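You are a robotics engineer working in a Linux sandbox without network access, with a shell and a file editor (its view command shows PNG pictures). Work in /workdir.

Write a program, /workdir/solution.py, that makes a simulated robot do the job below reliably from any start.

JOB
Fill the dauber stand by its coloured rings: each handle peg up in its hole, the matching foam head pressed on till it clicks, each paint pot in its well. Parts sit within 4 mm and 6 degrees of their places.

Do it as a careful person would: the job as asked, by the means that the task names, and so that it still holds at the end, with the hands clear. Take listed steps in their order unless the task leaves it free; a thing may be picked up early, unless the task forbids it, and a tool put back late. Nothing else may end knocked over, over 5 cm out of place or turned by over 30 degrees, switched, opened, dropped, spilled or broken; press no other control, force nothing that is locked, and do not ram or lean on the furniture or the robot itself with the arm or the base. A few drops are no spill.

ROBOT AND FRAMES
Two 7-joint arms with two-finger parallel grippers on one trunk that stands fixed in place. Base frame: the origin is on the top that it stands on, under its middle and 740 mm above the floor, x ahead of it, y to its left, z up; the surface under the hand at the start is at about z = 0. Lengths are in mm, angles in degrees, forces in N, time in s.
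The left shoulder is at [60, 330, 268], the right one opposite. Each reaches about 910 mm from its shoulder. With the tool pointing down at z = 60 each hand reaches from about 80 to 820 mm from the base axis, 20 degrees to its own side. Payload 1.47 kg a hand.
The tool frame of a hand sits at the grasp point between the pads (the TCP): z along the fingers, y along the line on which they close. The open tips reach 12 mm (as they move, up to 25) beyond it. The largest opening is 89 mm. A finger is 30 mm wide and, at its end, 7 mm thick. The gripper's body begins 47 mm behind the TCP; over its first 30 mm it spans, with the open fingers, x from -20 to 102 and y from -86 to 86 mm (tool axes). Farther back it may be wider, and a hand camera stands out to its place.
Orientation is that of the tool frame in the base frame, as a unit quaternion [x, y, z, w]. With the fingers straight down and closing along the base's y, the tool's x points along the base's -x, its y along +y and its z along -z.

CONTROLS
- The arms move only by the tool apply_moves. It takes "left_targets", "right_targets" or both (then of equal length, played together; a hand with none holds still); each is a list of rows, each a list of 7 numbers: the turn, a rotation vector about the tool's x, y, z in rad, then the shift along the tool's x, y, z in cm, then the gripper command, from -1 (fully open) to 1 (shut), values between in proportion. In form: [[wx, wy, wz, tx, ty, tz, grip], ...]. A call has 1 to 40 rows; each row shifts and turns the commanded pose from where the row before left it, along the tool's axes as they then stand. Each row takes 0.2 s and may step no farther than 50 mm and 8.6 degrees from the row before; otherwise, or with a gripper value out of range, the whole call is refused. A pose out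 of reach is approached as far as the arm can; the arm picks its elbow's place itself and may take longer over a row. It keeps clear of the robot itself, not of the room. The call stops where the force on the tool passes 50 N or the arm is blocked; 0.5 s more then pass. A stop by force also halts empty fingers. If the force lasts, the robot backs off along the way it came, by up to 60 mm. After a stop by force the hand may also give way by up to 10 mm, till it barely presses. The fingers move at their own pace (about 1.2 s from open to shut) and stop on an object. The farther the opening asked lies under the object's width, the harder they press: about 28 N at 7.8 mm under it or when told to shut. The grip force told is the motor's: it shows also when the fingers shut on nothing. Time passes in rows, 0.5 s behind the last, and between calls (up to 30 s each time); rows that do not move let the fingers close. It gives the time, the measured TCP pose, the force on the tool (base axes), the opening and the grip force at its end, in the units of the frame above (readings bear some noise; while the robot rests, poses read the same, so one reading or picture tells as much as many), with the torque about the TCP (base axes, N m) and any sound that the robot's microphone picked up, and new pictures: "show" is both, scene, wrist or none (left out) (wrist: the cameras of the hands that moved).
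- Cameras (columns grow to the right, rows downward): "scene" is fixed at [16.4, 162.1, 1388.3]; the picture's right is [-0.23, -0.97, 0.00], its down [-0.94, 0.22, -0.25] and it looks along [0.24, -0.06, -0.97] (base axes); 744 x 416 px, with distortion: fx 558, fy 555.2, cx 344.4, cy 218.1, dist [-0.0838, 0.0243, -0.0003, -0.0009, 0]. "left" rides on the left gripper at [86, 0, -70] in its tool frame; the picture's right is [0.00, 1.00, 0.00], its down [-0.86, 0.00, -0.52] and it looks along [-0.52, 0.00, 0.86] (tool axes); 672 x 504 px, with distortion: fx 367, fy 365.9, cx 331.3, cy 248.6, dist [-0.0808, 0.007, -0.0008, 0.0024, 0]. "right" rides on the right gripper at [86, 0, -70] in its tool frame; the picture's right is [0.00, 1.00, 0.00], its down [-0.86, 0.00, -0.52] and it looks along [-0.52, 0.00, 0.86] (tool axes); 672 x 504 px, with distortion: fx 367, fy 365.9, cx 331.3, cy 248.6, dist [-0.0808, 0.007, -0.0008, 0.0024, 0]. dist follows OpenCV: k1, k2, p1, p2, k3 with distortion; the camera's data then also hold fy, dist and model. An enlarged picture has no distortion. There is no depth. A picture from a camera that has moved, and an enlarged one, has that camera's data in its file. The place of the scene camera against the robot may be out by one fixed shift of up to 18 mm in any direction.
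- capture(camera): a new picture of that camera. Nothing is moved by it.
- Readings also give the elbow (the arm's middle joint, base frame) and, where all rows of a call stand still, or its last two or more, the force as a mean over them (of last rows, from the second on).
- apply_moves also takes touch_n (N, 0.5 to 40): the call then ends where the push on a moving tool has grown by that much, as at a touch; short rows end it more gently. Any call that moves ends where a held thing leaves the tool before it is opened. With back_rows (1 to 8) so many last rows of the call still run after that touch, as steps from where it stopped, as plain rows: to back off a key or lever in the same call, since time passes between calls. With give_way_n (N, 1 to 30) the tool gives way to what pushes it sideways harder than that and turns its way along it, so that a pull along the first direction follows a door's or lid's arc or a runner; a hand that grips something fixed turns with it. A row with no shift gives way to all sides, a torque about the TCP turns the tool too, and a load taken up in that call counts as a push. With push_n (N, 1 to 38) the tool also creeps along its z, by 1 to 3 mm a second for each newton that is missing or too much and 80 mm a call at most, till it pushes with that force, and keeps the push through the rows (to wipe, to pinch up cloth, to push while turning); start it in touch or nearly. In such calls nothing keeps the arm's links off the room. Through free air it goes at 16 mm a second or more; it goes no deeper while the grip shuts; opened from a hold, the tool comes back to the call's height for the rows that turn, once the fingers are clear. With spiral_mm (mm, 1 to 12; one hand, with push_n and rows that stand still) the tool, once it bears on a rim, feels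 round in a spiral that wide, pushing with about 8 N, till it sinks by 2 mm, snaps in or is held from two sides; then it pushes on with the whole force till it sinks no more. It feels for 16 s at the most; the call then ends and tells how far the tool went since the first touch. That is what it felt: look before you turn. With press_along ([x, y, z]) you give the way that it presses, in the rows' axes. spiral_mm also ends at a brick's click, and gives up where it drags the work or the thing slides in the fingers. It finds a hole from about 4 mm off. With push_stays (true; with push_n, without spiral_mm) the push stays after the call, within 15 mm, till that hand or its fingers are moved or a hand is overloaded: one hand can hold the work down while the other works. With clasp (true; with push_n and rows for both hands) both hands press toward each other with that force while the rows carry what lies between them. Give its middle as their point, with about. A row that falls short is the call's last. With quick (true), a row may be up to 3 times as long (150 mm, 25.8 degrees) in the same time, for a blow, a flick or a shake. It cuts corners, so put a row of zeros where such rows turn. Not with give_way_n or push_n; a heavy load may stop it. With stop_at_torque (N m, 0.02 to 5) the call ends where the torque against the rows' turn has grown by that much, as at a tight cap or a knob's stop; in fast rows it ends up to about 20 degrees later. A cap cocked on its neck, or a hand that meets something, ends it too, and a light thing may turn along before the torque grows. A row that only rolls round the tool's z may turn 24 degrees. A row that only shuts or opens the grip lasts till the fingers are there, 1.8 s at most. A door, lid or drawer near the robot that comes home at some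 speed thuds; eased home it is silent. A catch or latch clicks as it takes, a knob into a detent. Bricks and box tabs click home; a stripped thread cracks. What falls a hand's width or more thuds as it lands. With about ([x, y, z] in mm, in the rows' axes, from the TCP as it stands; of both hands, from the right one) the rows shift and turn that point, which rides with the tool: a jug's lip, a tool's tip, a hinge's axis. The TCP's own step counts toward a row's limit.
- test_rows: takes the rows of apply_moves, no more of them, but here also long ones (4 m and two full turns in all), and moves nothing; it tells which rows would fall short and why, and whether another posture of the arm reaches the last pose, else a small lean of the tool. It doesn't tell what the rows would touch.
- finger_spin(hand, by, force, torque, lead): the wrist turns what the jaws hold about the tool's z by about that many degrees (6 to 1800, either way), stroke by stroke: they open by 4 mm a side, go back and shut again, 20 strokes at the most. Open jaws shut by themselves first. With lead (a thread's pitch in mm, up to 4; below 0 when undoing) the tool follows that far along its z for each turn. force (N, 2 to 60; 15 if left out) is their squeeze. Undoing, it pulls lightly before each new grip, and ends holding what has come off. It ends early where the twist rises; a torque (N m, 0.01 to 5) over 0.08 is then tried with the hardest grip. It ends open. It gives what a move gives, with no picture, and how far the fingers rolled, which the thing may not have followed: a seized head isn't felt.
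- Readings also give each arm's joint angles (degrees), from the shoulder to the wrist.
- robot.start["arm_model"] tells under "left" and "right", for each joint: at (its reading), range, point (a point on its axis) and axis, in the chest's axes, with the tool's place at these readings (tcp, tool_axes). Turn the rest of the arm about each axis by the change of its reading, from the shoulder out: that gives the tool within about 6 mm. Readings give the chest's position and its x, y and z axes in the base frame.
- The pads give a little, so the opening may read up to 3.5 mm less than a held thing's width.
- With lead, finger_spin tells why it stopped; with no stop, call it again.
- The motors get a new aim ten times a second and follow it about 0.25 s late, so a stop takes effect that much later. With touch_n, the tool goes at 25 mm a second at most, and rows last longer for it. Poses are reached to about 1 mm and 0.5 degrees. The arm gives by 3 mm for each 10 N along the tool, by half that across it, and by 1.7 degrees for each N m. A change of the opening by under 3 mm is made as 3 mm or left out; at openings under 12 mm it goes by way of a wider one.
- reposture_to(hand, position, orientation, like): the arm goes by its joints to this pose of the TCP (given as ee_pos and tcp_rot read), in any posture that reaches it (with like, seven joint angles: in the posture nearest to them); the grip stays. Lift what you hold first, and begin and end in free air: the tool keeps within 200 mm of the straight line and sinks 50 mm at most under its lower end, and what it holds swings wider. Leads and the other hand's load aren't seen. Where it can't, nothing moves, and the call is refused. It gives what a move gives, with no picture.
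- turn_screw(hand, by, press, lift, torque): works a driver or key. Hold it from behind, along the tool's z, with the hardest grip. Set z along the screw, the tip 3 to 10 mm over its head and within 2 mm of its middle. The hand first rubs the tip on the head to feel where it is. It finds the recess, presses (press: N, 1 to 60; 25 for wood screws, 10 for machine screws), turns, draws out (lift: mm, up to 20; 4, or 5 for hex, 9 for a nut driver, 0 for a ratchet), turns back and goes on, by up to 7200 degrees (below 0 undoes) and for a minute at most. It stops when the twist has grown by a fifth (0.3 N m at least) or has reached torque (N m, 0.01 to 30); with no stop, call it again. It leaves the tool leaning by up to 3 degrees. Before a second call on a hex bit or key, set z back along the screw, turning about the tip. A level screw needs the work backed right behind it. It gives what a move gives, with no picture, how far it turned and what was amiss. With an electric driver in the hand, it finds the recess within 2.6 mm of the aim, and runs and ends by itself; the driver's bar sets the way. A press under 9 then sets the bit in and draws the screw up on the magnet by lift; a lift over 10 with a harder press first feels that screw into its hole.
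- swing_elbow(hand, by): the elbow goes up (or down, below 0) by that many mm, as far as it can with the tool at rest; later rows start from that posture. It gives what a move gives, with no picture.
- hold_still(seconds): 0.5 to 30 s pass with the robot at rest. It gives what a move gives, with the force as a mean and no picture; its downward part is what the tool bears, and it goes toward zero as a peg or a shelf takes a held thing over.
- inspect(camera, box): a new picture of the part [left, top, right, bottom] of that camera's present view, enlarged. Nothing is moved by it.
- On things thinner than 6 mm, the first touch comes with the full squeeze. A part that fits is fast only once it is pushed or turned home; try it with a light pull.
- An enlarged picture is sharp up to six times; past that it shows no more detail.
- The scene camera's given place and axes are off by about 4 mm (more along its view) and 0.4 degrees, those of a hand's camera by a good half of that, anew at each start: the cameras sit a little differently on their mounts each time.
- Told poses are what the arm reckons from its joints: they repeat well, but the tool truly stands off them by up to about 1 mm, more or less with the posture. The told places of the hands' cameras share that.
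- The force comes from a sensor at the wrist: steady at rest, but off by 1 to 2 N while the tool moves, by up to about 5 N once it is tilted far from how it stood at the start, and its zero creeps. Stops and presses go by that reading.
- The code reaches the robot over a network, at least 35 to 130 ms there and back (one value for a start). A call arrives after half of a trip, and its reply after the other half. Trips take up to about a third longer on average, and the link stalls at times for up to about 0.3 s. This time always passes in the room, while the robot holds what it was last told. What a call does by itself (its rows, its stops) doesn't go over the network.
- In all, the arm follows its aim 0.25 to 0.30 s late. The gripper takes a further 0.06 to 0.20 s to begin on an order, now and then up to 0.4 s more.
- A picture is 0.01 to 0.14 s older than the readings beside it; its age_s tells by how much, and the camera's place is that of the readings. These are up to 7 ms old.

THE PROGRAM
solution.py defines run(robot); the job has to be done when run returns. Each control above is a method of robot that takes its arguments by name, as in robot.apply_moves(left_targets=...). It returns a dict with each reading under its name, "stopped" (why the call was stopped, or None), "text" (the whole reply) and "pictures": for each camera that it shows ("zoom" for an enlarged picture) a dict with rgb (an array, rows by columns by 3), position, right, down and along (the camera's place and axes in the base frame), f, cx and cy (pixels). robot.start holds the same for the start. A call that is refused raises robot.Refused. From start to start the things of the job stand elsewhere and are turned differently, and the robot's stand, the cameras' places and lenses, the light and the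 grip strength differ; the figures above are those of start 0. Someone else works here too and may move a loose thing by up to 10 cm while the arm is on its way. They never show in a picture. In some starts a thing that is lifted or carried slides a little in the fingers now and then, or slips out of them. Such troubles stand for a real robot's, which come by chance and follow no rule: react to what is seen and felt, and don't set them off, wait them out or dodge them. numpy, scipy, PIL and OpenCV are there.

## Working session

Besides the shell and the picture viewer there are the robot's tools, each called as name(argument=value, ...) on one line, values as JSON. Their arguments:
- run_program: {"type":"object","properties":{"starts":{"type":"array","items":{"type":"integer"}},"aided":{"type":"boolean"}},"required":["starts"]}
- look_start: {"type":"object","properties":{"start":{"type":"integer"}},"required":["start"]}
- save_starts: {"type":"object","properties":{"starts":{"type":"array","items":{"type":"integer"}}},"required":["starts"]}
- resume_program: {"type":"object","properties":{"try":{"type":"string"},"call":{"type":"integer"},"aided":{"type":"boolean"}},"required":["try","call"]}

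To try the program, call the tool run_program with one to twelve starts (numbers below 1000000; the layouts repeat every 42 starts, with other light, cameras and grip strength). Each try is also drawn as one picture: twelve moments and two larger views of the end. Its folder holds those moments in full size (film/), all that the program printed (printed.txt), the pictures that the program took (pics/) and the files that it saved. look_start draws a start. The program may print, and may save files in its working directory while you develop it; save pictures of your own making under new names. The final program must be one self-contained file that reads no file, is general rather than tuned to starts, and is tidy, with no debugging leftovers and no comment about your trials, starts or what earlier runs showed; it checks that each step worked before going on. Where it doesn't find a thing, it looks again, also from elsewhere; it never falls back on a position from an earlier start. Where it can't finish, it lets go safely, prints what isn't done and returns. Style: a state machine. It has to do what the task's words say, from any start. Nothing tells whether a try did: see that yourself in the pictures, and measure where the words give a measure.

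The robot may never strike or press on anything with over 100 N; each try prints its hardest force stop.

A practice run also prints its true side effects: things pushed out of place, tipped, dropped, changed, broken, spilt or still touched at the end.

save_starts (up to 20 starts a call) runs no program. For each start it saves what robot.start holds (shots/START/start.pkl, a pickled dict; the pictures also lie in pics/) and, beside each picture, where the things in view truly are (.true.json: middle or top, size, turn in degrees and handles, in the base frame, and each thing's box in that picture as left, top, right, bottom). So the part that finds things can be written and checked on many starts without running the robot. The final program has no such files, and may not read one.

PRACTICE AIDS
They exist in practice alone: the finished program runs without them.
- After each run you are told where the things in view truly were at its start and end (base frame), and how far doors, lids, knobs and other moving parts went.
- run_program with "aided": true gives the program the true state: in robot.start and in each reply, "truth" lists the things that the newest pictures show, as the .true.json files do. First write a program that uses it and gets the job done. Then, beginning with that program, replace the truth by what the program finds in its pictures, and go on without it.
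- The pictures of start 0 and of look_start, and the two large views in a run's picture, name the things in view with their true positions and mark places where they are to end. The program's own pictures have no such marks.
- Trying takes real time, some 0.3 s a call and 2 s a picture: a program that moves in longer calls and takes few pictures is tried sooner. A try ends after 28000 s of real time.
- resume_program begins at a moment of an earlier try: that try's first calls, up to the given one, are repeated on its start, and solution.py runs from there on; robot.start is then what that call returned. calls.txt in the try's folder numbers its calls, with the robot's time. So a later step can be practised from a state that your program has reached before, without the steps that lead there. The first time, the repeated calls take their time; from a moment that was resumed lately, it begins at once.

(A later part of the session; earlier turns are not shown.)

View /tmp/m.png

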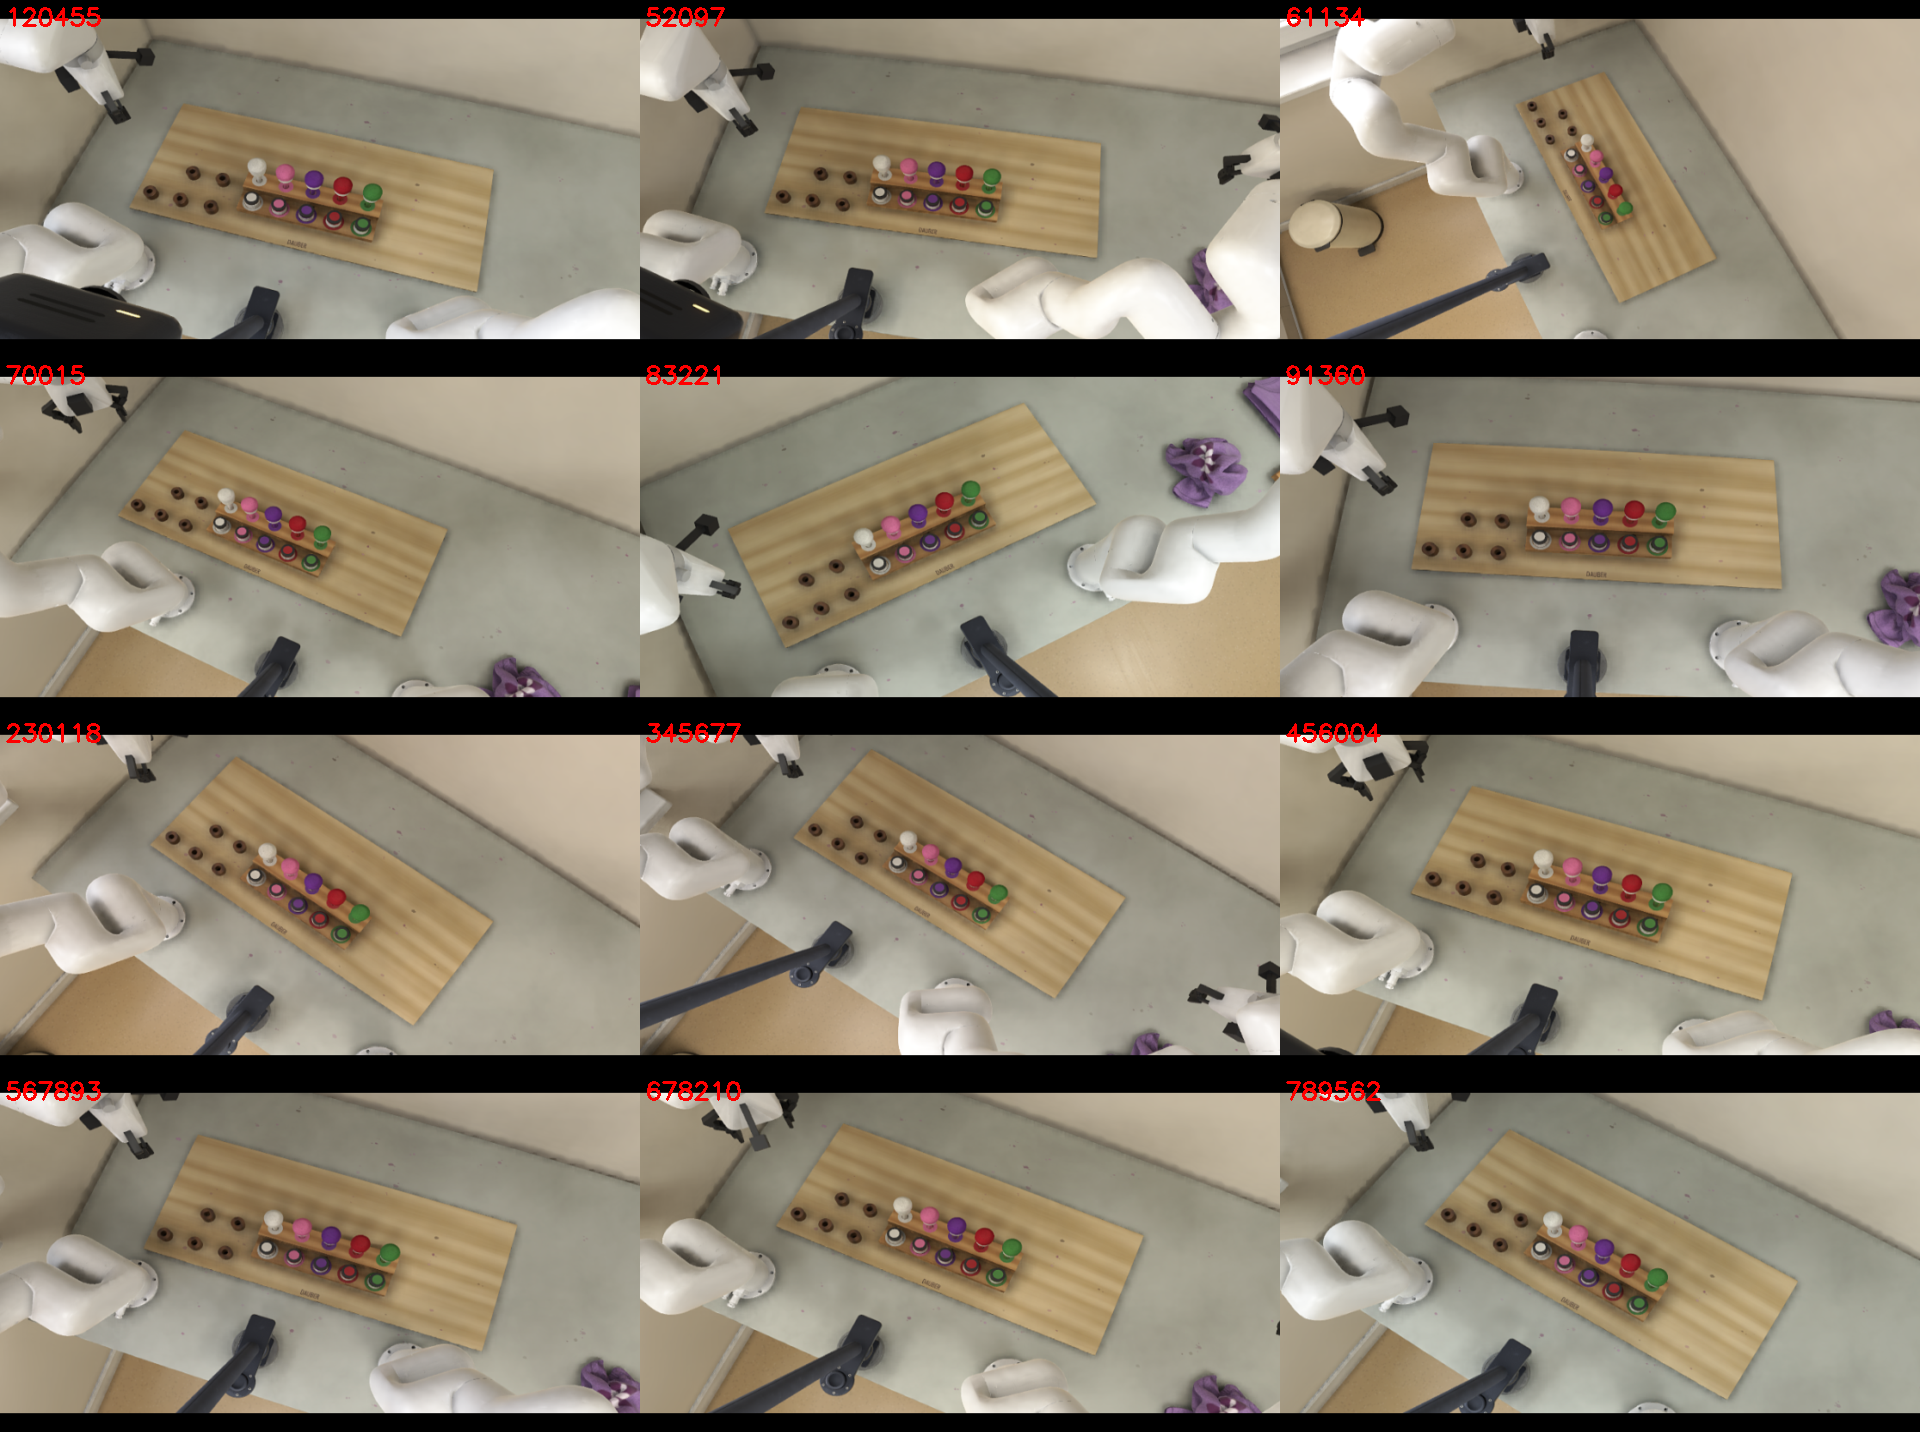

